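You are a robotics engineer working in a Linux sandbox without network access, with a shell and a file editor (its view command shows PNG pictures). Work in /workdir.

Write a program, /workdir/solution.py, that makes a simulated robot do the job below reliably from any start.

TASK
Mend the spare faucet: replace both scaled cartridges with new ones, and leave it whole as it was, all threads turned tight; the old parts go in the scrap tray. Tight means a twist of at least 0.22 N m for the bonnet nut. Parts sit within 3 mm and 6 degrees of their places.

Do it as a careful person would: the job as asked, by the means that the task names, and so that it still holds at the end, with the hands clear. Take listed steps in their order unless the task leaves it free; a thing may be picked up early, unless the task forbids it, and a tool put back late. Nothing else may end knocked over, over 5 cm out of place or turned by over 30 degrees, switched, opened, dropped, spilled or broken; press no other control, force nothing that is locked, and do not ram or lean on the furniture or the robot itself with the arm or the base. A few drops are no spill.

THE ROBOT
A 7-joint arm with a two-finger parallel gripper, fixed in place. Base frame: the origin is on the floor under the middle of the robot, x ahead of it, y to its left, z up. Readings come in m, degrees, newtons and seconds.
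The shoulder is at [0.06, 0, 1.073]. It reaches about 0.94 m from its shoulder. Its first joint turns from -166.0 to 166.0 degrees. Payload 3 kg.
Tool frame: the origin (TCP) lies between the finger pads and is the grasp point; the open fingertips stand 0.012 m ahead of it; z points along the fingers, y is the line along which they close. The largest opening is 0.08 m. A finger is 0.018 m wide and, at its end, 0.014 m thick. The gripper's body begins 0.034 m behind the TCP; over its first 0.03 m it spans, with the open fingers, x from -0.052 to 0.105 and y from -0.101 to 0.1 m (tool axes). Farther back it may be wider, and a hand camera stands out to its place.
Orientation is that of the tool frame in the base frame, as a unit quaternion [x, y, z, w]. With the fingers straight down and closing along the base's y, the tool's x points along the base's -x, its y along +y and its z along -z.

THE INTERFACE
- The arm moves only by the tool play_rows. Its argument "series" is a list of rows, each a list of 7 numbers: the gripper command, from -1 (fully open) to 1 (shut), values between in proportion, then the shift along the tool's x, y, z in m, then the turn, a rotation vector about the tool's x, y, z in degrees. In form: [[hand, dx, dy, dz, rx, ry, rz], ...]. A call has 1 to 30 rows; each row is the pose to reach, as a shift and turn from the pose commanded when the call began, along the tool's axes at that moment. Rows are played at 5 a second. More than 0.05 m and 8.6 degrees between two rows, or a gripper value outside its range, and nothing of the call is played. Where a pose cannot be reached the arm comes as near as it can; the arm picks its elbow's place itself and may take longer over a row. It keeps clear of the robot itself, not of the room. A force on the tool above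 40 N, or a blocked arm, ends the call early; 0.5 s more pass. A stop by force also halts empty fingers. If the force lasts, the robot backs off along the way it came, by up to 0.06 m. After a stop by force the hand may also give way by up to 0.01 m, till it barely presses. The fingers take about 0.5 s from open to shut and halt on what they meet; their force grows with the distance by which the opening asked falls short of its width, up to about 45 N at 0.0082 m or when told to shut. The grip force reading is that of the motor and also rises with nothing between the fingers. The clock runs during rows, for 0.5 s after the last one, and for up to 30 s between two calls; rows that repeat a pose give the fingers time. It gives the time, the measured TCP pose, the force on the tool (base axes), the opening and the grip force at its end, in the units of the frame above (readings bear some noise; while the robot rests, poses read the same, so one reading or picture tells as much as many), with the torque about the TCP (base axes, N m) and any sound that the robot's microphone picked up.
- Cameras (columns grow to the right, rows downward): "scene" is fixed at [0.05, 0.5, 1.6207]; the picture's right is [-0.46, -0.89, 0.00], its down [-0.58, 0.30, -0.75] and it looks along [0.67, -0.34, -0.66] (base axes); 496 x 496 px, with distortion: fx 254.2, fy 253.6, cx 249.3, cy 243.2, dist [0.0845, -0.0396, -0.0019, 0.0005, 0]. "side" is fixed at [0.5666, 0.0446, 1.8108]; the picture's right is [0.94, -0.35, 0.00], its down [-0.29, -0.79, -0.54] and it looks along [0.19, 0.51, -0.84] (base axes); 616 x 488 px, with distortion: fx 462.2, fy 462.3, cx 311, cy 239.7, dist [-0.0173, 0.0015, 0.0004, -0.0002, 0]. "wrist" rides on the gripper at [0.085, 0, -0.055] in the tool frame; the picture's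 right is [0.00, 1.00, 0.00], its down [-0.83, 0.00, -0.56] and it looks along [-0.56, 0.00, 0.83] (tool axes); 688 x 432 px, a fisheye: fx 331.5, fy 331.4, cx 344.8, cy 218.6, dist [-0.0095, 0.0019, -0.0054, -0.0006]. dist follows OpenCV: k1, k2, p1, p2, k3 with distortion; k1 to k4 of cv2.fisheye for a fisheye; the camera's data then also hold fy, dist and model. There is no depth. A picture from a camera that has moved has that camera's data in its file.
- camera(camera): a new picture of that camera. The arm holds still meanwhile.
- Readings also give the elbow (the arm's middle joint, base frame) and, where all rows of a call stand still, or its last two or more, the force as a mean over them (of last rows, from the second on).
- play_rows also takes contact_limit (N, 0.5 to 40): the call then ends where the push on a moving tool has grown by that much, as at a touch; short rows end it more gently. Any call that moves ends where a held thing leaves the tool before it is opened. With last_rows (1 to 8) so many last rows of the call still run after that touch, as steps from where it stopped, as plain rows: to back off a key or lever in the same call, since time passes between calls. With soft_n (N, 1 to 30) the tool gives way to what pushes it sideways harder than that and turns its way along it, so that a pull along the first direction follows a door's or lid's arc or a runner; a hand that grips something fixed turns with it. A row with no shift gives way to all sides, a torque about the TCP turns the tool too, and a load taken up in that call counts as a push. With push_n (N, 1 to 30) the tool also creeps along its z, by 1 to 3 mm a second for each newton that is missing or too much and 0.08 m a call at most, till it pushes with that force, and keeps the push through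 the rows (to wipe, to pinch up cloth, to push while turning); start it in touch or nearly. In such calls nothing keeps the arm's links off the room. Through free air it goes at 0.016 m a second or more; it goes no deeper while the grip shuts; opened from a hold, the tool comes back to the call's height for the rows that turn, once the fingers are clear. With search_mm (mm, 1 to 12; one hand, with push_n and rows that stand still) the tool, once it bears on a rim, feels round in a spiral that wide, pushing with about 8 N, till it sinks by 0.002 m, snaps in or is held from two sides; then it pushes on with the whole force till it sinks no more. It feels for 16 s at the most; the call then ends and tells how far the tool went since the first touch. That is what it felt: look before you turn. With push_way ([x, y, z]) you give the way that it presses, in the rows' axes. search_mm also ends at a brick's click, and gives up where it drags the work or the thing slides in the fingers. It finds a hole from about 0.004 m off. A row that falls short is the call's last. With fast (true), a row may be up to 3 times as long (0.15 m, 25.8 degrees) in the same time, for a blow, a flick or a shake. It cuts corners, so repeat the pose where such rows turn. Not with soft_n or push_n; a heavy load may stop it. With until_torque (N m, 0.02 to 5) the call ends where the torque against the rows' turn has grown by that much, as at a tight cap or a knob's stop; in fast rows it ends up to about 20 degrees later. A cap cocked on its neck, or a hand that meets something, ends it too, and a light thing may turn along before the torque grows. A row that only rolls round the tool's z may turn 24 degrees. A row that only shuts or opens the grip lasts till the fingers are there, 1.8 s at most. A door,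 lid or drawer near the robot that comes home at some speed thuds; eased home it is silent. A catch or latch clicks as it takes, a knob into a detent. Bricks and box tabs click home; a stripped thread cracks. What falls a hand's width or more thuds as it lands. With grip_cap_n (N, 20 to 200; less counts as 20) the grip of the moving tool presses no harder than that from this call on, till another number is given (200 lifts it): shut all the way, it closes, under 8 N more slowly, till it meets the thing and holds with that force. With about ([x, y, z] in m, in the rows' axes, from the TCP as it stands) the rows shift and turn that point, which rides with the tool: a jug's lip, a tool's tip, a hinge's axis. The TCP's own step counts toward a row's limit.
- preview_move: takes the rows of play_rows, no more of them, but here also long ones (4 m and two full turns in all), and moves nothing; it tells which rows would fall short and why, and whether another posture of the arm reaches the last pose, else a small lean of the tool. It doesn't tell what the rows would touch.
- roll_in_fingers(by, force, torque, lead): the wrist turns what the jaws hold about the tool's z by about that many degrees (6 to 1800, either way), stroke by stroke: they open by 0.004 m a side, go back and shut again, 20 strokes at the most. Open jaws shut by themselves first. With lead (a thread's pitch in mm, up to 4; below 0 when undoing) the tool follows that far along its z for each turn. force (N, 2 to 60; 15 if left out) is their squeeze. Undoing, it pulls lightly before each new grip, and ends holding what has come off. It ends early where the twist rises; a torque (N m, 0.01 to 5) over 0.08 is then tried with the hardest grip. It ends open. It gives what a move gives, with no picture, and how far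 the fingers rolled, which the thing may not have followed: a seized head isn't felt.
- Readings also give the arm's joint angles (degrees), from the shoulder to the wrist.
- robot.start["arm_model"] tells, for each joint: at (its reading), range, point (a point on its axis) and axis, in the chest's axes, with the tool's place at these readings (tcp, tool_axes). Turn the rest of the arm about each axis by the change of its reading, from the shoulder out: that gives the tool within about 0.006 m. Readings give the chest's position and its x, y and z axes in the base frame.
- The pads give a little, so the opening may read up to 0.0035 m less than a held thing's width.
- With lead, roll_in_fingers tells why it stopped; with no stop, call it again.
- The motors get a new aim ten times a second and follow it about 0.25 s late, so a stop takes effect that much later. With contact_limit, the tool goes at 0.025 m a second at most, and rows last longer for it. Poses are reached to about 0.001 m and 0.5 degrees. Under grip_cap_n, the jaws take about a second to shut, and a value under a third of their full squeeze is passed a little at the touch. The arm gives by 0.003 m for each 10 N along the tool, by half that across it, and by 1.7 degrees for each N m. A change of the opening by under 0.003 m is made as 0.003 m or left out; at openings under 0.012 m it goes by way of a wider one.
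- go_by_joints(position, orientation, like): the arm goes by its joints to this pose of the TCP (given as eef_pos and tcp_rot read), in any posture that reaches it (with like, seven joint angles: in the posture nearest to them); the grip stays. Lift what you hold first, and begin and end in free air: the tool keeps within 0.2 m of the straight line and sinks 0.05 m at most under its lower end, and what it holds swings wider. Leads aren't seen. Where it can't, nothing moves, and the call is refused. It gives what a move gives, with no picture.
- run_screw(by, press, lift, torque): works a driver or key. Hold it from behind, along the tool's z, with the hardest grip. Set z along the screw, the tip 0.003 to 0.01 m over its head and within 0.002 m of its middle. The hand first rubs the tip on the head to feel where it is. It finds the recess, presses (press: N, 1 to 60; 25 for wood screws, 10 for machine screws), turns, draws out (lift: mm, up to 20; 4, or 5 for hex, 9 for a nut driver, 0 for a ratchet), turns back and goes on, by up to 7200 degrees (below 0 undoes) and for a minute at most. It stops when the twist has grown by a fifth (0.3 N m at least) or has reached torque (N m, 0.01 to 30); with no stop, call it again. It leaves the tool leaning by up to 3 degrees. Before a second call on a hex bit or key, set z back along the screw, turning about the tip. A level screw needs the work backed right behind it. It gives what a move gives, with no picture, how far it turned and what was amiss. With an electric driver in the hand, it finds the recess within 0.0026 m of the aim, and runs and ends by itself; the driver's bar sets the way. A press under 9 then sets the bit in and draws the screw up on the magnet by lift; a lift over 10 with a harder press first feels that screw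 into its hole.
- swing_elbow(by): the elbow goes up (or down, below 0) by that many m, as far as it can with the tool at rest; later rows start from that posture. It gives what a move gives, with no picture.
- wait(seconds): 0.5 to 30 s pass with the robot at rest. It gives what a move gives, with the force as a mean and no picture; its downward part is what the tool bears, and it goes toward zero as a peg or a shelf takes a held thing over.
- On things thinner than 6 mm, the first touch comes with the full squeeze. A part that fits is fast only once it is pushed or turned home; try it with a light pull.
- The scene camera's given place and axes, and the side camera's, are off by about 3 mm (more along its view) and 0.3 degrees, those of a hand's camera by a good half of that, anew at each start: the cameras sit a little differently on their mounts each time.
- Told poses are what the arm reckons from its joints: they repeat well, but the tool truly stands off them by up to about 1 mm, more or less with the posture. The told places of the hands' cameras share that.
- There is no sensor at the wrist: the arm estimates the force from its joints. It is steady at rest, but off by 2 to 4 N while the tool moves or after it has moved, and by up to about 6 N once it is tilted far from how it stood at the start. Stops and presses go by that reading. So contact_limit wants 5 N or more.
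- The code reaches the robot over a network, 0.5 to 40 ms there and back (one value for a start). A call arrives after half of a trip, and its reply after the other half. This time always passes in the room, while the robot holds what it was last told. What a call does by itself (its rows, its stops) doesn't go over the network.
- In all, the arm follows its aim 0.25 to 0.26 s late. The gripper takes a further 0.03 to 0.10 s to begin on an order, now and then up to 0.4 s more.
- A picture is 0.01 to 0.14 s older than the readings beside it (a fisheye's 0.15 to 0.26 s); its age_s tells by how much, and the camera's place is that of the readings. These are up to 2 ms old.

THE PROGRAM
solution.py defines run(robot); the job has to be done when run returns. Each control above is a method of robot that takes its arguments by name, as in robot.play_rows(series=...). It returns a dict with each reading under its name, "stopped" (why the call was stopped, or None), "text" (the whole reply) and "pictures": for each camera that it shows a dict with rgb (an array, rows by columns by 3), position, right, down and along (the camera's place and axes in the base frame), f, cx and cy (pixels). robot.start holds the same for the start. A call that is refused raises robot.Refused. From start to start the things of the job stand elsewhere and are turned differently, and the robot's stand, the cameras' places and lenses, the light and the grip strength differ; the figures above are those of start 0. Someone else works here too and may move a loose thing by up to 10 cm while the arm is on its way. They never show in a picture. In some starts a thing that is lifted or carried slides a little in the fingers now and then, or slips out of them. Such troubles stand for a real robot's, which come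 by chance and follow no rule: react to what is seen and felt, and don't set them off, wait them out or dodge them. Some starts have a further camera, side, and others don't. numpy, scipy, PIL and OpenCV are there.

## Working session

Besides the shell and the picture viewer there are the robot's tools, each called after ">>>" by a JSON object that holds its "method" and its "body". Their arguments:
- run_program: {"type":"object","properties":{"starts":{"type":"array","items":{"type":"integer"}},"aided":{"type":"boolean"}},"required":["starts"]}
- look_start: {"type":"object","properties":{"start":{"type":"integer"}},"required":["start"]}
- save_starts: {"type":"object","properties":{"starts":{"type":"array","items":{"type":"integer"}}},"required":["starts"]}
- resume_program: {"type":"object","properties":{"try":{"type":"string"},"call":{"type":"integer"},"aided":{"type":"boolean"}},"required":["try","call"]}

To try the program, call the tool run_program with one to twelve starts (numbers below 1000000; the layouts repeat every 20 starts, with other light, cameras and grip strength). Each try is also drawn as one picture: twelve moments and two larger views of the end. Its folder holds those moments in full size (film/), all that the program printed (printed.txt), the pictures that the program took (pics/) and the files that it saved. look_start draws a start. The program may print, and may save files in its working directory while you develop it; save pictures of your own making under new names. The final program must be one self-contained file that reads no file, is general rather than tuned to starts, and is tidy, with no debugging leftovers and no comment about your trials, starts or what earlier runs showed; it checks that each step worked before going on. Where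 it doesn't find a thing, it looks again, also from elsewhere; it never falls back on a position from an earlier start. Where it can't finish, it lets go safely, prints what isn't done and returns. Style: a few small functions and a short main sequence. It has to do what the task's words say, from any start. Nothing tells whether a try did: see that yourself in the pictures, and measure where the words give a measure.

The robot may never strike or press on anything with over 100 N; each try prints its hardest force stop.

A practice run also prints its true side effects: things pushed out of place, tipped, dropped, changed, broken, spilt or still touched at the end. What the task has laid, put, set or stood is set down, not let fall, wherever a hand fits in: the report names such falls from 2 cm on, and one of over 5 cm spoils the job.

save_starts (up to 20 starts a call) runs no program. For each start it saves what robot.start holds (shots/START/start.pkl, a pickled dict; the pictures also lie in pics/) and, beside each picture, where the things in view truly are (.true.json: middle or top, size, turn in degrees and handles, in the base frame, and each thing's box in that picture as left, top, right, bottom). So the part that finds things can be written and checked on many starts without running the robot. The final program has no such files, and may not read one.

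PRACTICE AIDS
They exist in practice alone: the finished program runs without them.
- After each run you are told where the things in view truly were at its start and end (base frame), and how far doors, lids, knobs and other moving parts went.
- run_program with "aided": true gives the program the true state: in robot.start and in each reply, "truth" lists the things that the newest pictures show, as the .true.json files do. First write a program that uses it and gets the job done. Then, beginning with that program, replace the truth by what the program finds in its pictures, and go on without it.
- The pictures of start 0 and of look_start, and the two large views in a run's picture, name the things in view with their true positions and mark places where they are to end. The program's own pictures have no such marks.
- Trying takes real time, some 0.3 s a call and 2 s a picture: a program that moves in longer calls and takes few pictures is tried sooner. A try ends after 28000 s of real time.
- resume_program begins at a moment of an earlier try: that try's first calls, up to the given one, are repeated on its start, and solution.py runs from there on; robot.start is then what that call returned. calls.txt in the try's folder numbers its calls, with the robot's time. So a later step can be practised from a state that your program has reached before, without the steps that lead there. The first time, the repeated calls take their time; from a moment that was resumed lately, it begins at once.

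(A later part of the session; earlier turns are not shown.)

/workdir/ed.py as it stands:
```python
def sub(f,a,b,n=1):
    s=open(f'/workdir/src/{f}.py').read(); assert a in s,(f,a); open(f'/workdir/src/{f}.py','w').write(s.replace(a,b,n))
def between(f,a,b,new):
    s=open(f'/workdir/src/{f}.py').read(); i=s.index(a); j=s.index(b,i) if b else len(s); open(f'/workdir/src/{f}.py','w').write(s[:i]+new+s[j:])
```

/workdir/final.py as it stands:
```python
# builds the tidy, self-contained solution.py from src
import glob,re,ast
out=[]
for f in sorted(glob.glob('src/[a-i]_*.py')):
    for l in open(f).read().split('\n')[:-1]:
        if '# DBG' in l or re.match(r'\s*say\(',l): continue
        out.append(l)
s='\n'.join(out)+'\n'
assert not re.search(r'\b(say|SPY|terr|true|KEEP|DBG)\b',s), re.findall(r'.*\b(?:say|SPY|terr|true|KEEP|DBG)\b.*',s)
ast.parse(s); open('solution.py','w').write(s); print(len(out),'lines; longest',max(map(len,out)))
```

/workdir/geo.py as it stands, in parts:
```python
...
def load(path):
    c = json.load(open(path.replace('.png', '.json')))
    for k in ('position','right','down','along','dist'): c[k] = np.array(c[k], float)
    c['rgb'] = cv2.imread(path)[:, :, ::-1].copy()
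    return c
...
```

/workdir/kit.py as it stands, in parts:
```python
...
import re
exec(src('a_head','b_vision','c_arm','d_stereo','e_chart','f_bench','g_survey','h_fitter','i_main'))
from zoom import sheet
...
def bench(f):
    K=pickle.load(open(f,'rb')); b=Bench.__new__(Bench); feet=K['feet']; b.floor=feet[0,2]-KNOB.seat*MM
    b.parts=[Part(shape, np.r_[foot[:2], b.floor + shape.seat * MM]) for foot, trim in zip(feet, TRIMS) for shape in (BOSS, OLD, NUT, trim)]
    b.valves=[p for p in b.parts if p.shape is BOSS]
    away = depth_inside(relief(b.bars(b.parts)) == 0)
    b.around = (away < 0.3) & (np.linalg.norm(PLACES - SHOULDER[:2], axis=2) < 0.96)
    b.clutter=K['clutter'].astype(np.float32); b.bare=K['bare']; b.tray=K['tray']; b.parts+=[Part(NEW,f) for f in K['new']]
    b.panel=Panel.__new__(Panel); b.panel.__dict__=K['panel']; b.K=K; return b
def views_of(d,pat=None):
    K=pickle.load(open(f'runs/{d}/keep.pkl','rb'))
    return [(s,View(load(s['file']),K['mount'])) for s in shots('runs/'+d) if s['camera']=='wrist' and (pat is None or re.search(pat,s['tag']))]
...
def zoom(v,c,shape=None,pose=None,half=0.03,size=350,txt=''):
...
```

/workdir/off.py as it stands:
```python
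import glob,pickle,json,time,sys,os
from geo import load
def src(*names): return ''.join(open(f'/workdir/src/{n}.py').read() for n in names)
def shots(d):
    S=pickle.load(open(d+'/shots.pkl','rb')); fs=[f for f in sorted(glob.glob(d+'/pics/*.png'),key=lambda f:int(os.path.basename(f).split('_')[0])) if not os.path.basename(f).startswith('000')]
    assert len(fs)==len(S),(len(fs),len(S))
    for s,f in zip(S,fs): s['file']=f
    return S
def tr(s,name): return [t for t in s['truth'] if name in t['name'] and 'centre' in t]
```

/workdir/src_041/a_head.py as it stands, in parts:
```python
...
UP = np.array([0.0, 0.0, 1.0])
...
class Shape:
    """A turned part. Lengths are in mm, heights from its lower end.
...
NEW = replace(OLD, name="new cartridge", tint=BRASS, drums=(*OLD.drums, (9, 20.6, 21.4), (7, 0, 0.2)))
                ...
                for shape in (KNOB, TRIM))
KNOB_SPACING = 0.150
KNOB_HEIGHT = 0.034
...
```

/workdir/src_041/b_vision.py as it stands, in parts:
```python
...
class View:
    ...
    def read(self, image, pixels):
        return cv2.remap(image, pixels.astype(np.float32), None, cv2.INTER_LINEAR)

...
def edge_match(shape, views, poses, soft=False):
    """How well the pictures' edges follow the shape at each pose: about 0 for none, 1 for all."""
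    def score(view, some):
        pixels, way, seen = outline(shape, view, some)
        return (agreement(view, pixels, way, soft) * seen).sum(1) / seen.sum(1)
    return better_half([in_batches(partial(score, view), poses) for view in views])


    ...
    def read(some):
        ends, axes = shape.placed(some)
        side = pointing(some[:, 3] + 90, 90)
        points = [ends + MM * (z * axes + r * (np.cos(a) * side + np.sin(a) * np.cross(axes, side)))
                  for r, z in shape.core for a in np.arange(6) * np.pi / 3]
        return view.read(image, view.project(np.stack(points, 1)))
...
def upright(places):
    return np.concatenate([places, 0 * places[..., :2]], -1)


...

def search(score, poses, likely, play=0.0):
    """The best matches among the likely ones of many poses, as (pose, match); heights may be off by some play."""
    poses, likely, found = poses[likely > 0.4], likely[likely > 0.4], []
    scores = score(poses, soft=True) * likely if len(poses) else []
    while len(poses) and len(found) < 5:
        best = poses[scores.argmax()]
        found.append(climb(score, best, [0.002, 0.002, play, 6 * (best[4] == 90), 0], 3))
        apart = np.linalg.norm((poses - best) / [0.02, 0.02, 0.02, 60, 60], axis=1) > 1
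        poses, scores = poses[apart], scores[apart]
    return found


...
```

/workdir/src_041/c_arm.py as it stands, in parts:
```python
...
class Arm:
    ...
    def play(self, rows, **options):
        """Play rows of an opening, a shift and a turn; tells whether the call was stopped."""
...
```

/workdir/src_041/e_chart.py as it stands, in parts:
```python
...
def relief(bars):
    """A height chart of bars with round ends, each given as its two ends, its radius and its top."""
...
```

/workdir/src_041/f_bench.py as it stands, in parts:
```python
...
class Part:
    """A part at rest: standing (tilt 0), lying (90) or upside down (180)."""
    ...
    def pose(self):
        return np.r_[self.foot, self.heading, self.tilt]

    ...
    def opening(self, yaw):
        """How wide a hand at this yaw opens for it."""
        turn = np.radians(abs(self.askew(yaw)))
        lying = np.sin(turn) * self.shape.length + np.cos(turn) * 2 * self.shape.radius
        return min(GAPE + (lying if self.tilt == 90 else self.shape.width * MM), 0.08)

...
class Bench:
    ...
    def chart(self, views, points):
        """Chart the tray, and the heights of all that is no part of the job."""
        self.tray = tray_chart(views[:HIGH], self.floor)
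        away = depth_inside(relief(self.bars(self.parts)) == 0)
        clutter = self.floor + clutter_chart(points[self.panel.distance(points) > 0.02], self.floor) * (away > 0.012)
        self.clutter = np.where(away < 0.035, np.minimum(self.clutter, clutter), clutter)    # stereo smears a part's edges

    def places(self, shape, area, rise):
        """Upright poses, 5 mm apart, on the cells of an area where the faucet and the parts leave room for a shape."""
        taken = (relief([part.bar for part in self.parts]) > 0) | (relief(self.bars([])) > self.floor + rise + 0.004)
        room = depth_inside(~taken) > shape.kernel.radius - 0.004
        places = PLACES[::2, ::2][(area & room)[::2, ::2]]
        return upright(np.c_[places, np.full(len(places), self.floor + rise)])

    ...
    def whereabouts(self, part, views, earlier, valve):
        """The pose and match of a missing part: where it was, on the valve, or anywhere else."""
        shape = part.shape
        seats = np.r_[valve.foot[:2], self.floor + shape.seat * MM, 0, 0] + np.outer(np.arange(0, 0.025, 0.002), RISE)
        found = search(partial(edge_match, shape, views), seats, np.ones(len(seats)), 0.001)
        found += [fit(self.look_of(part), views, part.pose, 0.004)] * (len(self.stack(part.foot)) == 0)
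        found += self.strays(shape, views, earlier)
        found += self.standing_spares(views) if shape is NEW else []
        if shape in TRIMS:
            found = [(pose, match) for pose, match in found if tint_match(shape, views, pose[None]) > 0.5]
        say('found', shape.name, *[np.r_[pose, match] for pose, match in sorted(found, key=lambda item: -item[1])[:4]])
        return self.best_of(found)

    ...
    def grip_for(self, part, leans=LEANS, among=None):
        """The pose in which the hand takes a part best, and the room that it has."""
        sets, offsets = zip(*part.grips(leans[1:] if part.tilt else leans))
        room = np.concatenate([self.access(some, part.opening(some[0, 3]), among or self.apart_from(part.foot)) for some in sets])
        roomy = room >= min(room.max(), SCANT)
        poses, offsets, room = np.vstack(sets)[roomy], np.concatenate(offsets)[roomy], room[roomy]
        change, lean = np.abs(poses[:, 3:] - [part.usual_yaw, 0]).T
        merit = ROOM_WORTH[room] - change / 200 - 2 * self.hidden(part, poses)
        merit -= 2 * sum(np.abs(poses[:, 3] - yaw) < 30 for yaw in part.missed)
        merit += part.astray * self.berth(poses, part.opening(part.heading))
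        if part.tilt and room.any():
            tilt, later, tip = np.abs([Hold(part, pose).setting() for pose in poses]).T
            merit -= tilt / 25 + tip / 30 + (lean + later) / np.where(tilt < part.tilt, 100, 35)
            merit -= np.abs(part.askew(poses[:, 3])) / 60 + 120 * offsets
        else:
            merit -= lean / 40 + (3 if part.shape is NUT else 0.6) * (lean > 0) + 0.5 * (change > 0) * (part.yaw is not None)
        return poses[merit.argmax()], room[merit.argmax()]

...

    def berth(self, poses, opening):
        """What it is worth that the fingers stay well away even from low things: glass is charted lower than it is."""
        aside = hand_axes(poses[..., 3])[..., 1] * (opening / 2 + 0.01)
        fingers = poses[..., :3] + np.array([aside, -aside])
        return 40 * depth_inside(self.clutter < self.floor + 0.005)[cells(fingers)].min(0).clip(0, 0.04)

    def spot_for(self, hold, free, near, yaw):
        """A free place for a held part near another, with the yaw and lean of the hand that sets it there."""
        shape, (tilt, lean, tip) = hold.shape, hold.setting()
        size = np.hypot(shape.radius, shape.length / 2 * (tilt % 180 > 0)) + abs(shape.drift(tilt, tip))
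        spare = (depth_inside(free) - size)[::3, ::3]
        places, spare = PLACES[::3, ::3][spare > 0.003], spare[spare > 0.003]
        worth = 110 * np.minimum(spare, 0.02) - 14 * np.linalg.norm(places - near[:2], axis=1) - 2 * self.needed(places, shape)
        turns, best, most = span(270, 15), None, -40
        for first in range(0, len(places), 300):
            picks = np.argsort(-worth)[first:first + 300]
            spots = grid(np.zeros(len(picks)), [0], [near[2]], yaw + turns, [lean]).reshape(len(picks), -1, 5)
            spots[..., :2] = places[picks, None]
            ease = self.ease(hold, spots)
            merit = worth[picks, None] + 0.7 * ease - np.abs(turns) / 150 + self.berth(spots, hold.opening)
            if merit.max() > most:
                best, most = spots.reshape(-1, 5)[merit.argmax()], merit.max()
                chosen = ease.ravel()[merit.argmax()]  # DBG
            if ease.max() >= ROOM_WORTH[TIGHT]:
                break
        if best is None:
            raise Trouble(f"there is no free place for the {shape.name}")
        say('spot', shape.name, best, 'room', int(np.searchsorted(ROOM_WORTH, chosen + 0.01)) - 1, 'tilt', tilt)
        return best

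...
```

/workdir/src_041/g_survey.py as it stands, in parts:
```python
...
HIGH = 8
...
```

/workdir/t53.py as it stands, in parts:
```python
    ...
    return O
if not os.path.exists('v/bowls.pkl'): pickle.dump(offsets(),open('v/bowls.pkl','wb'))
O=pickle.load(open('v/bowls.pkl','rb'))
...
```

>>> {"method": "run_program", "body": {"starts": [0,4,6,9,13,16,18,421], "aided": true}}

```text
start 0: the program ran to its end; ended at 31 s after 31 calls; force stops 0; side effects: none; picture: runs/041_start0/film.png
truly, at the start (base frame, m): spare faucet middle [0.606, 0.457, 0.919], turned -86.0 degrees; brass cartridge middle [0.648, 0.632, 0.9], turned -70.0 degrees; trim sleeve middle [0.629, 0.534, 0.928], turned -86.0 degrees; brass cartridge middle [0.701, 0.651, 0.9], turned -70.0 degrees; trim sleeve middle [0.641, 0.385, 0.928], turned -86.0 degrees; hot knob middle [0.629, 0.534, 0.968], turned -86.0 degrees; cold knob middle [0.641, 0.385, 0.968], turned -86.0 degrees; scrap tray top [0.636, 0.237, 0.864], turned -103.0 degrees; scrap tray middle [0.636, 0.237, 0.872], turned -103.0 degrees; salt crock middle [0.818, 0.235, 0.898], turned -90.0 degrees
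truly, at the end (base frame, m): spare faucet middle [0.606, 0.457, 0.919], turned -86.0 degrees; brass cartridge middle [0.648, 0.632, 0.9], turned -70.0 degrees; trim sleeve middle [0.629, 0.534, 0.928], turned -86.0 degrees; brass cartridge middle [0.701, 0.651, 0.9], turned -70.0 degrees; trim sleeve middle [0.641, 0.385, 0.928], turned -86.0 degrees; hot knob middle [0.629, 0.534, 0.968], turned -86.0 degrees; cold knob middle [0.641, 0.385, 0.968], turned -86.0 degrees; scrap tray top [0.636, 0.237, 0.864], turned -103.0 degrees; scrap tray middle [0.636, 0.237, 0.872], turned -103.0 degrees; glass blending bowl middle [0.812, 0.372, 0.885], turned -90.0 degrees; salt crock middle [0.818, 0.235, 0.898], turned -90.0 degrees; vitamin tablet middle [0.776, 0.574, 0.867], turned -90.0 degrees; tablet press middle [0.85, 0.48, 0.886], turned -90.0 degrees; calcium tablet middle [0.804, 0.574, 0.867], turned -90.0 degrees; vitamin tablet middle [0.776, 0.602, 0.867], turned -90.0 degrees; cartridge holder middle [0.674, 0.642, 0.871], turned -70.0 degrees
truly, parts that move: tablet press lever turns from 0 (shut) to 95 (open) degrees: 95 at the start, 95 to 95 on the way, 95 at the end; top right bench drawer slides from 0 (shut) to 359 (open) mm: 0 at the start, 0 to 0 on the way, 0 at the end
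cpu 14

start 4: the program ran to its end; ended at 34 s after 31 calls; force stops 0; side effects: none; picture: runs/041_start4/film.png
truly, at the start (base frame, m): spare faucet middle [0.448, 0.453, 0.919], turned -86.0 degrees; brass cartridge middle [0.596, 0.582, 0.894], turned 54.0 degrees; trim sleeve middle [0.472, 0.53, 0.928], turned -86.0 degrees; brass cartridge middle [0.591, 0.5, 0.894], turned -52.0 degrees; trim sleeve middle [0.483, 0.381, 0.928], turned -86.0 degrees; hot knob middle [0.472, 0.53, 0.968], turned -86.0 degrees; cold knob middle [0.483, 0.381, 0.968], turned -86.0 degrees; scrap tray top [0.528, 0.233, 0.864], turned -85.0 degrees
truly, at the end (base frame, m): spare faucet middle [0.448, 0.453, 0.919], turned -86.0 degrees; brass cartridge middle [0.596, 0.582, 0.894], turned 54.0 degrees; trim sleeve middle [0.472, 0.53, 0.928], turned -86.0 degrees; brass cartridge middle [0.591, 0.5, 0.894], turned -52.0 degrees; trim sleeve middle [0.483, 0.381, 0.928], turned -86.0 degrees; hot knob middle [0.472, 0.53, 0.968], turned -86.0 degrees; cold knob middle [0.483, 0.381, 0.968], turned -86.0 degrees; scrap tray top [0.528, 0.233, 0.864], turned -85.0 degrees; scrap tray middle [0.528, 0.233, 0.872], turned -85.0 degrees; glass blending bowl middle [0.712, 0.372, 0.885], turned -90.0 degrees; salt crock middle [0.718, 0.235, 0.898], turned -90.0 degrees; vitamin tablet middle [0.676, 0.574, 0.867], turned -90.0 degrees; cartridge holder middle [0.555, 0.645, 0.871], turned -90.0 degrees; top right bench drawer middle [0.566, 0.446, 0.714], slid to 0.0 (shut 0.0, open 0.359); tablet press middle [0.75, 0.48, 0.886], turned -90.0 degrees; calcium tablet middle [0.704, 0.574, 0.867], turned -90.0 degrees
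truly, parts that move: saturday morning lid turns from 0 (shut) to 110 (open) degrees: -0 at the start, -0 to -0 on the way, -0 at the end; top right bench drawer slides from 0 (shut) to 359 (open) mm: 0 at the start, 0 to 0 on the way, 0 at the end
cpu 16

start 6: the program ran to its end; ended at 33 s after 31 calls; force stops 0; side effects: none; picture: runs/041_start6/film.png
truly, at the start (base frame, m): spare faucet middle [0.535, 0.47, 0.919], turned -80.0 degrees; brass cartridge middle [0.667, 0.36, 0.894], turned 94.0 degrees; trim sleeve middle [0.551, 0.549, 0.928], turned -80.0 degrees; brass cartridge middle [0.607, 0.659, 0.9], turned -95.0 degrees; trim sleeve middle [0.576, 0.401, 0.928], turned -80.0 degrees; hot knob middle [0.551, 0.549, 0.968], turned -80.0 degrees; cold knob middle [0.576, 0.401, 0.968], turned -80.0 degrees; scrap tray top [0.555, 0.244, 0.864], turned -93.0 degrees
truly, at the end (base frame, m): spare faucet middle [0.535, 0.47, 0.919], turned -80.0 degrees; brass cartridge middle [0.667, 0.36, 0.894], turned 94.0 degrees; trim sleeve middle [0.551, 0.549, 0.928], turned -80.0 degrees; brass cartridge middle [0.607, 0.659, 0.9], turned -95.0 degrees; trim sleeve middle [0.576, 0.401, 0.928], turned -80.0 degrees; hot knob middle [0.551, 0.549, 0.968], turned -80.0 degrees; cold knob middle [0.576, 0.401, 0.968], turned -80.0 degrees; scrap tray top [0.555, 0.244, 0.864], turned -93.0 degrees; scrap tray middle [0.555, 0.244, 0.872], turned -93.0 degrees; glass blending bowl middle [0.762, 0.372, 0.885], turned -90.0 degrees; vitamin tablet middle [0.726, 0.574, 0.867], turned -90.0 degrees; tablet press middle [0.8, 0.48, 0.886], turned -90.0 degrees; salt crock middle [0.768, 0.235, 0.898], turned -90.0 degrees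; calcium tablet middle [0.754, 0.574, 0.867], turned -90.0 degrees; vitamin tablet middle [0.726, 0.602, 0.867], turned -90.0 degrees; tablet dish middle [0.74, 0.6, 0.868], turned -90.0 degrees
truly, parts that move: tablet press lever turns from 0 (shut) to 95 (open) degrees: 95 at the start, 95 to 95 on the way, 95 at the end; saturday morning lid turns from 0 (shut) to 110 (open) degrees: -0 at the start, -0 to -0 on the way, -0 at the end; friday morning lid turns from 0 (shut) to 110 (open) degrees: -0 at the start, -0 to -0 on the way, -0 at the end; top right bench drawer slides from 0 (shut) to 359 (open) mm: 0 at the start, 0 to 0 on the way, 0 at the end
cpu 14

start 9: the program ran to its end; ended at 33 s after 31 calls; force stops 0; side effects: none; picture: runs/041_start9/film.png
truly, at the start (base frame, m): spare faucet middle [0.518, 0.367, 0.919], turned -86.0 degrees; brass cartridge middle [0.546, 0.557, 0.9], turned -66.0 degrees; trim sleeve middle [0.543, 0.443, 0.928], turned -86.0 degrees; brass cartridge middle [0.441, 0.585, 0.894], turned 159.0 degrees; trim sleeve middle [0.553, 0.294, 0.928], turned -86.0 degrees; hot knob middle [0.543, 0.443, 0.968], turned -86.0 degrees; cold knob middle [0.553, 0.294, 0.968], turned -86.0 degrees; scrap tray top [0.51, 0.157, 0.864], turned -82.0 degrees; scrap tray middle [0.51, 0.157, 0.872], turned -82.0 degrees; salt crock middle [0.718, 0.135, 0.898], turned -90.0 degrees; glass blending bowl middle [0.712, 0.272, 0.885], turned -90.0 degrees
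truly, at the end (base frame, m): spare faucet middle [0.518, 0.367, 0.919], turned -86.0 degrees; brass cartridge middle [0.546, 0.557, 0.9], turned -66.0 degrees; trim sleeve middle [0.543, 0.443, 0.928], turned -86.0 degrees; brass cartridge middle [0.441, 0.585, 0.894], turned 159.0 degrees; trim sleeve middle [0.553, 0.294, 0.928], turned -86.0 degrees; hot knob middle [0.543, 0.443, 0.968], turned -86.0 degrees; cold knob middle [0.553, 0.294, 0.968], turned -86.0 degrees; scrap tray top [0.51, 0.157, 0.864], turned -82.0 degrees; scrap tray middle [0.51, 0.157, 0.872], turned -82.0 degrees; glass blending bowl middle [0.712, 0.272, 0.885], turned -90.0 degrees; salt crock middle [0.718, 0.135, 0.898], turned -90.0 degrees; vitamin tablet middle [0.676, 0.474, 0.867], turned -90.0 degrees; tablet press middle [0.75, 0.38, 0.886], turned -90.0 degrees; calcium tablet middle [0.704, 0.474, 0.867], turned -90.0 degrees; vitamin tablet middle [0.676, 0.502, 0.867], turned -90.0 degrees; tablet dish middle [0.69, 0.5, 0.868], turned -90.0 degrees
truly, parts that move: tablet press lever turns from 0 (shut) to 95 (open) degrees: 95 at the start, 95 to 95 on the way, 95 at the end; saturday morning lid turns from 0 (shut) to 110 (open) degrees: -0 at the start, -0 to -0 on the way, -0 at the end; friday morning lid turns from 0 (shut) to 110 (open) degrees: -0 at the start, -0 to -0 on the way, -0 at the end; thursday morning lid turns from 0 (shut) to 110 (open) degrees: -0 at the start, -0 to -0 on the way, -0 at the end; wednesday morning lid turns from 0 (shut) to 110 (open) degrees: -0 at the start, -0 to -0 on the way, -0 at the end
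cpu 17

start 13: the program ran to its end; ended at 31 s after 31 calls; force stops 0; side effects: none; picture: runs/041_start13/film.png
truly, at the start (base frame, m): spare faucet middle [0.596, 0.454, 0.919], turned -77.0 degrees; brass cartridge middle [0.631, 0.695, 0.9], turned -98.0 degrees; trim sleeve middle [0.608, 0.534, 0.928], turned -77.0 degrees; brass cartridge middle [0.572, 0.649, 0.894], turned 2.0 degrees; trim sleeve middle [0.643, 0.388, 0.928], turned -77.0 degrees; hot knob middle [0.608, 0.534, 0.968], turned -77.0 degrees; cold knob middle [0.643, 0.388, 0.968], turned -77.0 degrees; scrap tray top [0.596, 0.243, 0.864], turned -91.0 degrees; scrap tray middle [0.596, 0.243, 0.872], turned -91.0 degrees
truly, at the end (base frame, m): spare faucet middle [0.596, 0.454, 0.919], turned -77.0 degrees; brass cartridge middle [0.631, 0.695, 0.9], turned -98.0 degrees; trim sleeve middle [0.608, 0.534, 0.928], turned -77.0 degrees; brass cartridge middle [0.572, 0.649, 0.894], turned 2.0 degrees; trim sleeve middle [0.643, 0.388, 0.928], turned -77.0 degrees; hot knob middle [0.608, 0.534, 0.968], turned -77.0 degrees; cold knob middle [0.643, 0.388, 0.968], turned -77.0 degrees; scrap tray top [0.596, 0.243, 0.864], turned -91.0 degrees; scrap tray middle [0.596, 0.243, 0.872], turned -91.0 degrees; glass blending bowl middle [0.812, 0.372, 0.885], turned -90.0 degrees; salt crock middle [0.818, 0.235, 0.898], turned -90.0 degrees; vitamin tablet middle [0.776, 0.574, 0.867], turned -90.0 degrees; tablet press middle [0.85, 0.48, 0.886], turned -90.0 degrees; calcium tablet middle [0.804, 0.574, 0.867], turned -90.0 degrees; vitamin tablet middle [0.776, 0.602, 0.867], turned -90.0 degrees; tablet dish middle [0.79, 0.6, 0.868], turned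 -90.0 degrees
truly, parts that move: tablet press lever turns from 0 (shut) to 95 (open) degrees: 95 at the start, 95 to 95 on the way, 95 at the end; top right bench drawer slides from 0 (shut) to 359 (open) mm: 0 at the start, 0 to 0 on the way, 0 at the end
cpu 15

start 16: the program ran to its end; ended at 35 s after 32 calls; force stops 0; side effects: none; picture: runs/041_start16/film.png
truly, at the start (base frame, m): spare faucet middle [0.568, 0.462, 0.919], turned -102.0 degrees; brass cartridge middle [0.596, 0.647, 0.9], turned -78.0 degrees; trim sleeve middle [0.613, 0.529, 0.928], turned -102.0 degrees; brass cartridge middle [0.468, 0.678, 0.894], turned -6.0 degrees; trim sleeve middle [0.582, 0.382, 0.928], turned -102.0 degrees; hot knob middle [0.613, 0.529, 0.968], turned -102.0 degrees; cold knob middle [0.582, 0.382, 0.968], turned -102.0 degrees; scrap tray top [0.566, 0.238, 0.864], turned -90.0 degrees
truly, at the end (base frame, m): spare faucet middle [0.568, 0.462, 0.919], turned -102.0 degrees; brass cartridge middle [0.596, 0.647, 0.9], turned -78.0 degrees; trim sleeve middle [0.613, 0.529, 0.928], turned -102.0 degrees; brass cartridge middle [0.468, 0.678, 0.894], turned -6.0 degrees; trim sleeve middle [0.582, 0.382, 0.928], turned -102.0 degrees; hot knob middle [0.613, 0.529, 0.968], turned -102.0 degrees; cold knob middle [0.582, 0.382, 0.968], turned -102.0 degrees; scrap tray top [0.566, 0.238, 0.864], turned -90.0 degrees; scrap tray middle [0.566, 0.238, 0.872], turned -90.0 degrees; glass blending bowl middle [0.762, 0.372, 0.885], turned -90.0 degrees; salt crock middle [0.768, 0.235, 0.898], turned -90.0 degrees; vitamin tablet middle [0.726, 0.574, 0.867], turned -90.0 degrees; tablet press middle [0.8, 0.48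, 0.886], turned -90.0 degrees; calcium tablet middle [0.754, 0.574, 0.867], turned -90.0 degrees; vitamin tablet middle [0.726, 0.602, 0.867], turned -90.0 degrees; top right bench drawer middle [0.616, 0.446, 0.714], slid to 0.0 (shut 0.0, open 0.359)
truly, parts that move: tablet press lever turns from 0 (shut) to 95 (open) degrees: 95 at the start, 95 to 95 on the way, 95 at the end; saturday morning lid turns from 0 (shut) to 110 (open) degrees: -0 at the start, -0 to -0 on the way, -0 at the end; friday morning lid turns from 0 (shut) to 110 (open) degrees: -0 at the start, -0 to -0 on the way, -0 at the end; top right bench drawer slides from 0 (shut) to 359 (open) mm: 0 at the start, 0 to 0 on the way, 0 at the end
cpu 16

start 18: the program ran to its end; ended at 34 s after 31 calls; force stops 0; side effects: none; picture: runs/041_start18/film.png
truly, at the start (base frame, m): spare faucet middle [0.475, 0.342, 0.919], turned -91.0 degrees; brass cartridge middle [0.44, 0.527, 0.894], turned 126.0 degrees; trim sleeve middle [0.506, 0.417, 0.928], turned -91.0 degrees; brass cartridge middle [0.623, 0.443, 0.894], turned -165.0 degrees; trim sleeve middle [0.503, 0.267, 0.928], turned -91.0 degrees; hot knob middle [0.506, 0.417, 0.968], turned -91.0 degrees; cold knob middle [0.503, 0.267, 0.968], turned -91.0 degrees; scrap tray top [0.47, 0.13, 0.864], turned -80.0 degrees
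truly, at the end (base frame, m): spare faucet middle [0.475, 0.342, 0.919], turned -91.0 degrees; brass cartridge middle [0.44, 0.527, 0.894], turned 126.0 degrees; trim sleeve middle [0.506, 0.417, 0.928], turned -91.0 degrees; brass cartridge middle [0.623, 0.443, 0.894], turned -165.0 degrees; trim sleeve middle [0.503, 0.267, 0.928], turned -91.0 degrees; hot knob middle [0.506, 0.417, 0.968], turned -91.0 degrees; cold knob middle [0.503, 0.267, 0.968], turned -91.0 degrees; scrap tray top [0.47, 0.13, 0.864], turned -80.0 degrees; scrap tray middle [0.47, 0.13, 0.872], turned -80.0 degrees; glass blending bowl middle [0.712, 0.272, 0.885], turned -90.0 degrees; salt crock middle [0.718, 0.135, 0.898], turned -90.0 degrees; vitamin tablet middle [0.676, 0.474, 0.867], turned -90.0 degrees; tablet press middle [0.75, 0.38, 0.886], turned -90.0 degrees; top right bench drawer middle [0.566, 0.346, 0.714], slid to 0.0 (shut 0.0, open 0.359); cartridge holder middle [0.555, 0.545, 0.871], turned -90.0 degrees; calcium tablet middle [0.704, 0.474, 0.867], turned -90.0 degrees
truly, parts that move: saturday morning lid turns from 0 (shut) to 110 (open) degrees: -0 at the start, -0 to -0 on the way, -0 at the end; friday morning lid turns from 0 (shut) to 110 (open) degrees: -0 at the start, -0 to -0 on the way, -0 at the end; top right bench drawer slides from 0 (shut) to 359 (open) mm: 0 at the start, 0 to 0 on the way, 0 at the end
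cpu 16

start 421: the program ran to its end; ended at 34 s after 32 calls; force stops 0; side effects: none; picture: runs/041_start421/film.png
truly, at the start (base frame, m): spare faucet middle [0.539, 0.362, 0.919], turned -99.0 degrees; brass cartridge middle [0.587, 0.596, 0.894], turned -35.0 degrees; trim sleeve middle [0.58, 0.432, 0.928], turned -99.0 degrees; brass cartridge middle [0.461, 0.533, 0.894], turned 79.0 degrees; trim sleeve middle [0.557, 0.283, 0.928], turned -99.0 degrees; hot knob middle [0.58, 0.432, 0.968], turned -99.0 degrees; cold knob middle [0.557, 0.283, 0.968], turned -99.0 degrees; scrap tray top [0.52, 0.154, 0.864], turned -88.0 degrees; scrap tray middle [0.52, 0.154, 0.872], turned -88.0 degrees; salt crock middle [0.768, 0.135, 0.898], turned -90.0 degrees
truly, at the end (base frame, m): spare faucet middle [0.539, 0.362, 0.919], turned -99.0 degrees; brass cartridge middle [0.587, 0.596, 0.894], turned -35.0 degrees; trim sleeve middle [0.58, 0.432, 0.928], turned -99.0 degrees; brass cartridge middle [0.461, 0.533, 0.894], turned 79.0 degrees; trim sleeve middle [0.557, 0.283, 0.928], turned -99.0 degrees; hot knob middle [0.58, 0.432, 0.968], turned -99.0 degrees; cold knob middle [0.557, 0.283, 0.968], turned -99.0 degrees; scrap tray top [0.52, 0.154, 0.864], turned -88.0 degrees; scrap tray middle [0.52, 0.154, 0.872], turned -88.0 degrees; glass blending bowl middle [0.762, 0.272, 0.885], turned -90.0 degrees; salt crock middle [0.768, 0.135, 0.898], turned -90.0 degrees; vitamin tablet middle [0.726, 0.474, 0.867], turned -90.0 degrees; tablet press middle [0.8, 0.38, 0.886], turned -90.0 degrees; cartridge holder middle [0.605, 0.545, 0.871], turned -90.0 degrees; top right bench drawer middle [0.616, 0.346, 0.714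], slid to 0.0 (shut 0.0, open 0.359); calcium tablet middle [0.754, 0.474, 0.867], turned -90.0 degrees
truly, parts that move: tablet press lever turns from 0 (shut) to 95 (open) degrees: 95 at the start, 95 to 95 on the way, 95 at the end; saturday morning lid turns from 0 (shut) to 110 (open) degrees: -0 at the start, -0 to -0 on the way, -0 at the end; friday morning lid turns from 0 (shut) to 110 (open) degrees: -0 at the start, -0 to -0 on the way, -0 at the end; thursday morning lid turns from 0 (shut) to 110 (open) degrees: -0 at the start, -0 to -0 on the way, -0 at the end; top right bench drawer slides from 0 (shut) to 359 (open) mm: 0 at the start, 0 to 0 on the way, 0 at the end
cpu 17
```

```bash
cd /workdir; python3 final.py; cat > t54.py <<'E'
from kit import *
O=pickle.load(open('v/bowls.pkl','rb')); ims=[]
for s in (0,4,6,9,13,16,18,421):
    b=bench(f'runs/041_start{s}/keep.pkl'); V=[v for _,v in views_of(f'041_start{s}')][:HIGH]; c=np.r_[O[s%20],b.floor]
    best=max((float(edge_match(Shape('b',(),((r,z,1),),None,(),0,0,0).__class__('b',((r,z-.1,z),),(),None,(),0,0,0),V,upright(c[None]))[0]),r,z) for r in np.arange(53,60,.5) for z in np.arange(47,54,1.))
    B=Shape('b',((57,49.5,50.5),),(),None,(),0,0,0); t=time.time()
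    poses=b.places(NEW,b.around,0)
    F=search(partial(edge_match,B,V),poses,np.ones(len(poses)))
    print(s,np.round(best,2),len(poses),[(np.round((p[:2]-c[:2])*1000).tolist(),round(float(m),2)) for p,m in sorted(F,key=lambda f:-f[1])[:3]],round(time.time()-t,1))
    ims.append(zoom(V[2],c+0.03*UP,B,upright(c),half=0.08,size=300))
cv2.imwrite('v/a.png',np.vstack([np.hstack(ims[:4]),np.hstack(ims[4:])]))
E
python3 t54.py
```

```text
1551 lines; longest 136
0 [ 0.28 57.   53.  ] 16135 [([23.0, -151.0], 0.46), ([160.0, -59.0], 0.4), ([-11.0, 8.0], 0.37)] 3.7
4 [ 0.37 57.   53.  ] 18941 [([4.0, 0.0], 0.38), ([28.0, -139.0], 0.34), ([-213.0, -116.0], 0.33)] 4.2
6 [ 0.28 57.5  52.  ] 17407 [([29.0, -150.0], 0.46), ([161.0, -61.0], 0.39), ([157.0, -47.0], 0.33)] 4.1
9 [ 0.4 57.  53. ] 19273 [([24.0, -151.0], 0.44), ([160.0, -47.0], 0.37), ([164.0, -30.0], 0.34)] 4.3
13 [ 0.25 59.5  47.  ] 16364 [([31.0, -154.0], 0.52), ([-28.0, -130.0], 0.38), ([25.0, -133.0], 0.36)] 3.8
16 [ 0.36 56.5  53.  ] 16719 [([29.0, -150.0], 0.44), ([162.0, -25.0], 0.42), ([158.0, -51.0], 0.4)] 3.6
18 [ 0.3 57.5 53. ] 19920 [([28.0, -153.0], 0.42), ([35.0, -133.0], 0.32), ([-18.0, -7.0], 0.31)] 4.4
421 [ 0.4 57.  53. ] 18842 [([26.0, -155.0], 0.41), ([2.0, -2.0], 0.4), ([-29.0, -119.0], 0.34)] 4.1
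```

View /workdir/v/a.png

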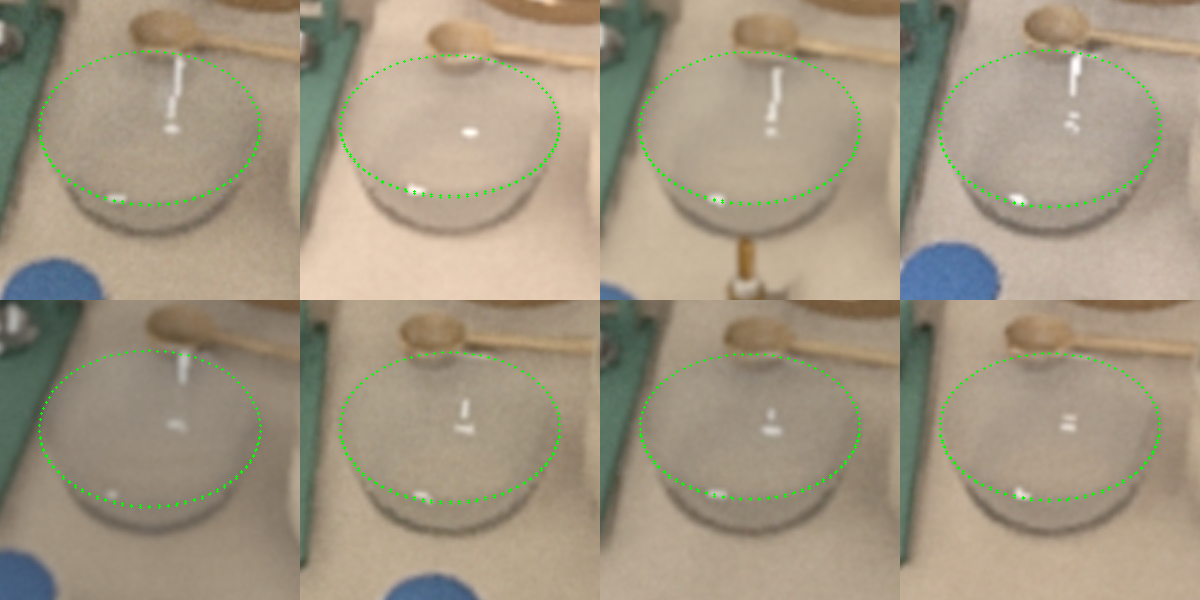

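```bash
cd /workdir; cat > t55.py <<'E'
from kit import *
O=pickle.load(open('v/bowls.pkl','rb')); D=[]
for s in (0,4,6,9,13,16,18,421):
    b=bench(f'runs/041_start{s}/keep.pkl'); V=[v for _,v in views_of(f'041_start{s}')][:HIGH]; D.append((s,b,V,np.r_[O[s%20],b.floor]))
mk=lambda *dr:Shape('b',dr,(),None,(),0,0,0)
def near_ring(r,z):
    S=mk((r,z,z+.1)); E=S.edges; S.__dict__['edges']=E[:,E[3]<0]; return S
for z in (0,2,4,6):
    print(z,[f"{r}:{np.mean([edge_match(near_ring(r,z),V,upright(c[None]))[0] for s,b,V,c in D]):.2f}" for r in range(42,54)])
for B in (mk((47,0,3),(57,51,52)),mk((48,0,4),(57,50,52)),mk((47,0,1),(47,3,4),(57,51,52))):
  out=[]
  for s,b,V,c in D:
    poses=b.places(NEW,b.around&b.bare,0); F=sorted(search(partial(edge_match,B,V),poses,np.ones(len(poses))),key=lambda f:-f[1])
    far=max([m for p,m in F if np.linalg.norm(p[:2]-c[:2])>0.03],default=0)
    out.append(f"{np.round((F[0][0][:2]-c[:2])*1000).astype(int).tolist()} {F[0][1]:.2f}/{far:.2f}")
  print(B.drums,*out)
E
python3 t55.py
```

```text
0 ['42:0.49', '43:0.42', '44:0.35', '45:0.28', '46:0.21', '47:0.14', '48:0.09', '49:0.04', '50:0.03', '51:0.02', '52:0.02', '53:0.01']
2 ['42:0.65', '43:0.56', '44:0.48', '45:0.39', '46:0.30', '47:0.21', '48:0.13', '49:0.07', '50:0.04', '51:0.02', '52:0.02', '53:0.01']
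4 ['42:0.79', '43:0.74', '44:0.65', '45:0.54', '46:0.43', '47:0.31', '48:0.21', '49:0.11', '50:0.06', '51:0.03', '52:0.02', '53:0.02']
6 ['42:0.80', '43:0.84', '44:0.84', '45:0.74', '46:0.62', '47:0.46', '48:0.31', '49:0.18', '50:0.10', '51:0.05', '52:0.03', '53:0.02']
((47, 0, 3), (57, 51, 52)) [6, 0] 0.32/0.28 [9, 0] 0.37/0.23 [6, 1] 0.31/0.29 [7, 1] 0.34/0.28 [-4, -134] 0.33/0.33 [7, 1] 0.33/0.31 [9, -1] 0.34/0.26 [8, -1] 0.36/0.31
((48, 0, 4), (57, 50, 52)) [7, 0] 0.31/0.28 [8, -1] 0.37/0.22 [6, 0] 0.30/0.29 [8, 1] 0.33/0.27 [-4, -134] 0.33/0.33 [8, 1] 0.32/0.30 [9, 0] 0.32/0.25 [9, -1] 0.35/0.29
((47, 0, 1), (47, 3, 4), (57, 51, 52)) [6, 0] 0.41/0.30 [9, 1] 0.47/0.25 [6, 1] 0.37/0.32 [7, 1] 0.42/0.30 [9, 1] 0.38/0.37 [7, 1] 0.41/0.35 [8, 1] 0.42/0.27 [8, -1] 0.44/0.35
```

```bash
cd /workdir; python3 - <<'E'
s=open('t55.py').read()
s=s.replace("for z in (0,2,4,6):","for z in (0,3,6,9,12):").replace("range(42,54)","range(37,50)")
s=s.replace("(mk((47,0,3),(57,51,52)),mk((48,0,4),(57,50,52)),mk((47,0,1),(47,3,4),(57,51,52)))","(mk((43,5,6),(57,51,52)),mk((42,4,5),(44,6,7),(57,51,52)),mk((42,4,5),(44,6,7),(57,51,52.5)))")
open('t55.py','w').write(s)
E
python3 t55.py
```

```text
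0 ['37:0.65', '38:0.72', '39:0.70', '40:0.65', '41:0.58', '42:0.49', '43:0.42', '44:0.35', '45:0.28', '46:0.21', '47:0.14', '48:0.09', '49:0.04']
3 ['37:0.46', '38:0.59', '39:0.69', '40:0.75', '41:0.78', '42:0.73', '43:0.65', '44:0.56', '45:0.46', '46:0.35', '47:0.25', '48:0.17', '49:0.09']
6 ['37:0.49', '38:0.43', '39:0.44', '40:0.53', '41:0.70', '42:0.80', '43:0.84', '44:0.84', '45:0.74', '46:0.62', '47:0.46', '48:0.31', '49:0.18']
9 ['37:0.64', '38:0.66', '39:0.55', '40:0.43', '41:0.41', '42:0.50', '43:0.68', '44:0.86', '45:0.94', '46:0.94', '47:0.81', '48:0.62', '49:0.40']
12 ['37:0.39', '38:0.57', '39:0.67', '40:0.67', '41:0.61', '42:0.47', '43:0.40', '44:0.50', '45:0.71', '46:0.92', '47:1.03', '48:0.99', '49:0.81']
((43, 5, 6), (57, 51, 52)) [0, 1] 0.36/0.31 [1, 1] 0.48/0.24 [-1, 1] 0.33/0.30 [1, 0] 0.37/0.30 [-11, -130] 0.33/0.33 [1, 0] 0.38/0.32 [2, 0] 0.39/0.29 [1, 1] 0.39/0.30
((42, 4, 5), (44, 6, 7), (57, 51, 52)) [0, 1] 0.42/0.29 [1, 0] 0.52/0.26 [-1, 1] 0.37/0.32 [1, 2] 0.42/0.32 [-11, -130] 0.38/0.38 [0, 1] 0.42/0.38 [2, 0] 0.45/0.26 [1, 1] 0.45/0.36
((42, 4, 5), (44, 6, 7), (57, 51, 52.5)) [0, 1] 0.42/0.30 [1, 0] 0.52/0.26 [-1, 1] 0.38/0.32 [1, 1] 0.42/0.31 [-11, -130] 0.38/0.38 [0, 1] 0.42/0.38 [2, 0] 0.45/0.26 [1, 1] 0.46/0.36
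```

```bash
cd /workdir; python3 - <<'E'
import re
s=open('t55.py').read()
s=s.replace("for z in (0,3,6,9,12):","for z in (12,14,16):").replace("range(37,50)","range(45,52)")
s=re.sub(r"for B in .*:","for B in (mk((47.5,12,13)),mk((47.5,12,13),(57,51,52)),replace(mk((47.5,12,13)),holes=((57,52,1),)),replace(mk((47,11.5,12.5),(48,13,14)),holes=((57,52,1),))):",s)
open('t55.py','w').write(s)
E
python3 t55.py
```

```text
12 ['45:0.71', '46:0.92', '47:1.03', '48:0.99', '49:0.81', '50:0.56', '51:0.33']
14 ['45:0.46', '46:0.66', '47:0.89', '48:1.02', '49:1.03', '50:0.84', '51:0.59']
16 ['45:0.46', '46:0.46', '47:0.61', '48:0.84', '49:1.01', '50:1.00', '51:0.85']
((47.5, 12, 13),) [0, -1] 0.69/0.42 [0, 0] 0.79/0.38 [-2, 0] 0.60/0.42 [1, 0] 0.69/0.40 [1, -1] 0.60/0.54 [0, 0] 0.69/0.52 [1, -1] 0.73/0.35 [0, -1] 0.74/0.48
((47.5, 12, 13), (57, 51, 52)) [0, -1] 0.44/0.31 [0, 0] 0.54/0.23 [-1, 0] 0.40/0.30 [1, 0] 0.44/0.30 [2, 0] 0.38/0.36 [0, 0] 0.46/0.34 [0, -1] 0.46/0.29 [0, -1] 0.46/0.30
((47.5, 12, 13),) [0, -1] 0.49/0.31 [0, 0] 0.58/0.23 [-1, 0] 0.44/0.32 [1, 0] 0.49/0.30 [2, 0] 0.43/0.38 [0, 0] 0.51/0.36 [1, -1] 0.51/0.24 [0, -1] 0.52/0.32
((47, 11.5, 12.5), (48, 13, 14)) [0, -1] 0.56/0.34 [0, 0] 0.65/0.28 [-2, 0] 0.49/0.35 [1, 0] 0.56/0.33 [1, 0] 0.49/0.43 [0, 0] 0.56/0.41 [1, -1] 0.58/0.27 [0, -1] 0.60/0.38
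```

```bash
cd /workdir; cat > e26.py <<'E'
from ed import *
sub('a_head','''KNOB_SPACING = 0.150''','''GLASS_BOWL = Shape("glass bowl", ((58, 0, 51),), (), None, (), 0, 0, 0)
GLASS_FOOT = replace(GLASS_BOWL, drums=((47.5, 12, 13),))      # all that shows of it
KNOB_SPACING = 0.150''')
sub('f_bench','''        self.clutter = np.where(away < 0.035, np.minimum(self.clutter, clutter), clutter)    # stereo smears a part's edges
''','''        clutter = np.where(away < 0.035, np.minimum(self.clutter, clutter), clutter)    # stereo smears a part's edges
        glass = search(partial(edge_match, GLASS_FOOT, views[:HIGH]), self.places(NEW, self.around & self.bare, 0))
        self.clutter = np.maximum(clutter, relief([Part(GLASS_BOWL, pose[:3]).bar for pose, match in glass if match > 0.5]))
''')
sub('b_vision','''def search(score, poses, likely, play=0.0):
    """The best matches among the likely ones of many poses, as (pose, match); heights may be off by some play."""
''','''def search(score, poses, likely=1.0, play=0.0):
    """The best matches among the likely ones of many poses, as (pose, match); heights may be off by some play."""
    likely = np.broadcast_to(likely, len(poses))
''')
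sub('f_bench','seats, np.ones(len(seats)), 0.001)','seats, play=0.001)')
between('f_bench','    def berth(self','    def spot_for(self','')
sub('f_bench',' + self.berth(spots, hold.opening)','')
sub('f_bench','''        merit += part.astray * self.berth(poses, part.opening(part.heading))
''','')
s=open('kit.py').read()
s=s.replace("b.K=K; return b","""b.K=K
    i=int(re.findall(r'(\\d+)(?:/keep)?\\.pkl',f)[0])%20
    if not re.search(r'runs/0(4[2-9]|[5-9])',f): b.clutter=np.maximum(b.clutter,relief([Part(GLASS_BOWL,np.r_[pickle.load(open('v/bowls.pkl','rb'))[i],b.floor]).bar]))
    return b""")
open('kit.py','w').write(s)
E
PYTHONPATH=. python3 e26.py; (time python3 t53.py) 2>&1 | cut -c1-200
```

```text
0 ok bowl 8 h(189,-95)r5 b(-81,-102)r4 n(-126,-113)r5 n(93,-118)r5 c(-192,-133)r5 b(-68,102)r3 maxhaz 0.157
1 ok bowl 13 h(-38,114)r5 b(89,102)r3 c(-86,-98)r4 b(-31,113)r5 maxhaz 0
2 ok bowl 9 h(212,-102)r5 b(82,-128)r3 c(-97,-104)r5 b(-56,103)r4 maxhaz 0.135
3 ok bowl 19 h(-27,116)r5 b(190,-52)r4 c(-87,119)r5 b(-5,108)r3 maxhaz 0
4 ok bowl 9 h(178,-6)r4 b(-45,142)r4 c(-50,119)r5 b(-140,112)r3 maxhaz 0
5 ok bowl 12 h(89,108)r5 b(-39,114)r4 c(-93,-102)r5 b(-39,114)r5 maxhaz 0
6 ok bowl 18 h(215,-55)r5 b(27,111)r5 c(-95,-108)r5 b(-32,100)r4 maxhaz 0
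7 ok bowl 20 h(96,118)r5 b(-2,120)r4 c(-171,-58)r5 b(-40,117)r5 maxhaz 0
8 ok bowl 11 h(-57,118)r4 b(91,-139)r5 c(-174,-58)r5 b(-57,118)r5 maxhaz 0
9 ok bowl 67 h(77,-123)r4 b(159,-111)r4 c(-90,-104)r5 b(121,-113)r4 maxhaz 0.013
10 ok bowl 20 h(172,-71)r5 b(3,112)r4 c(-180,-58)r5 b(-20,113)r4 maxhaz 0
11 ok bowl 9 h(-86,-100)r4 b(-20,106)r5 n(118,-84)r4 c(-94,-100)r5 b(-57,108)r5 maxhaz 0.01
12 ok bowl 12 h(143,-87)r5 b(90,110)r5 c(-96,-107)r5 b(-61,108)r4 maxhaz 0
13 ok bowl 9 h(-87,-124)r5 b(155,-74)r4 n(99,-95)r5 n(225,-73)r3 c(-91,-110)r5 b(-79,101)r2 maxhaz 0.153
14 ok bowl 55 h(103,-102)r5 b(173,-73)r3 n(-62,-152)r4 c(-98,-109)r5 b(146,-89)r5 maxhaz 0
15 ok bowl 9 h(130,-112)r4 b(-33,99)r4 c(-95,-111)r5 b(-26,99)r4 maxhaz 0.142
16 ok bowl 9 h(67,-142)r4 b(-28,100)r4 c(-86,-102)r4 b(-35,102)r4 maxhaz 0.143
17 ok bowl 11 h(57,113)r4 b(-41,116)r3 c(-167,-83)r5 b(-48,116)r4 maxhaz 0.069
18 ok bowl 18 h(116,-95)r4 b(-6,111)r4 c(-131,-89)r5 b(-51,112)r5 maxhaz 0.012
19 ok bowl 13 h(3,122)r4 b(181,-74)r4 c(-80,123)r4 b(10,115)r4 maxhaz 0

real	3m33.857s
user	6m28.955s
sys	0m23.377s
```

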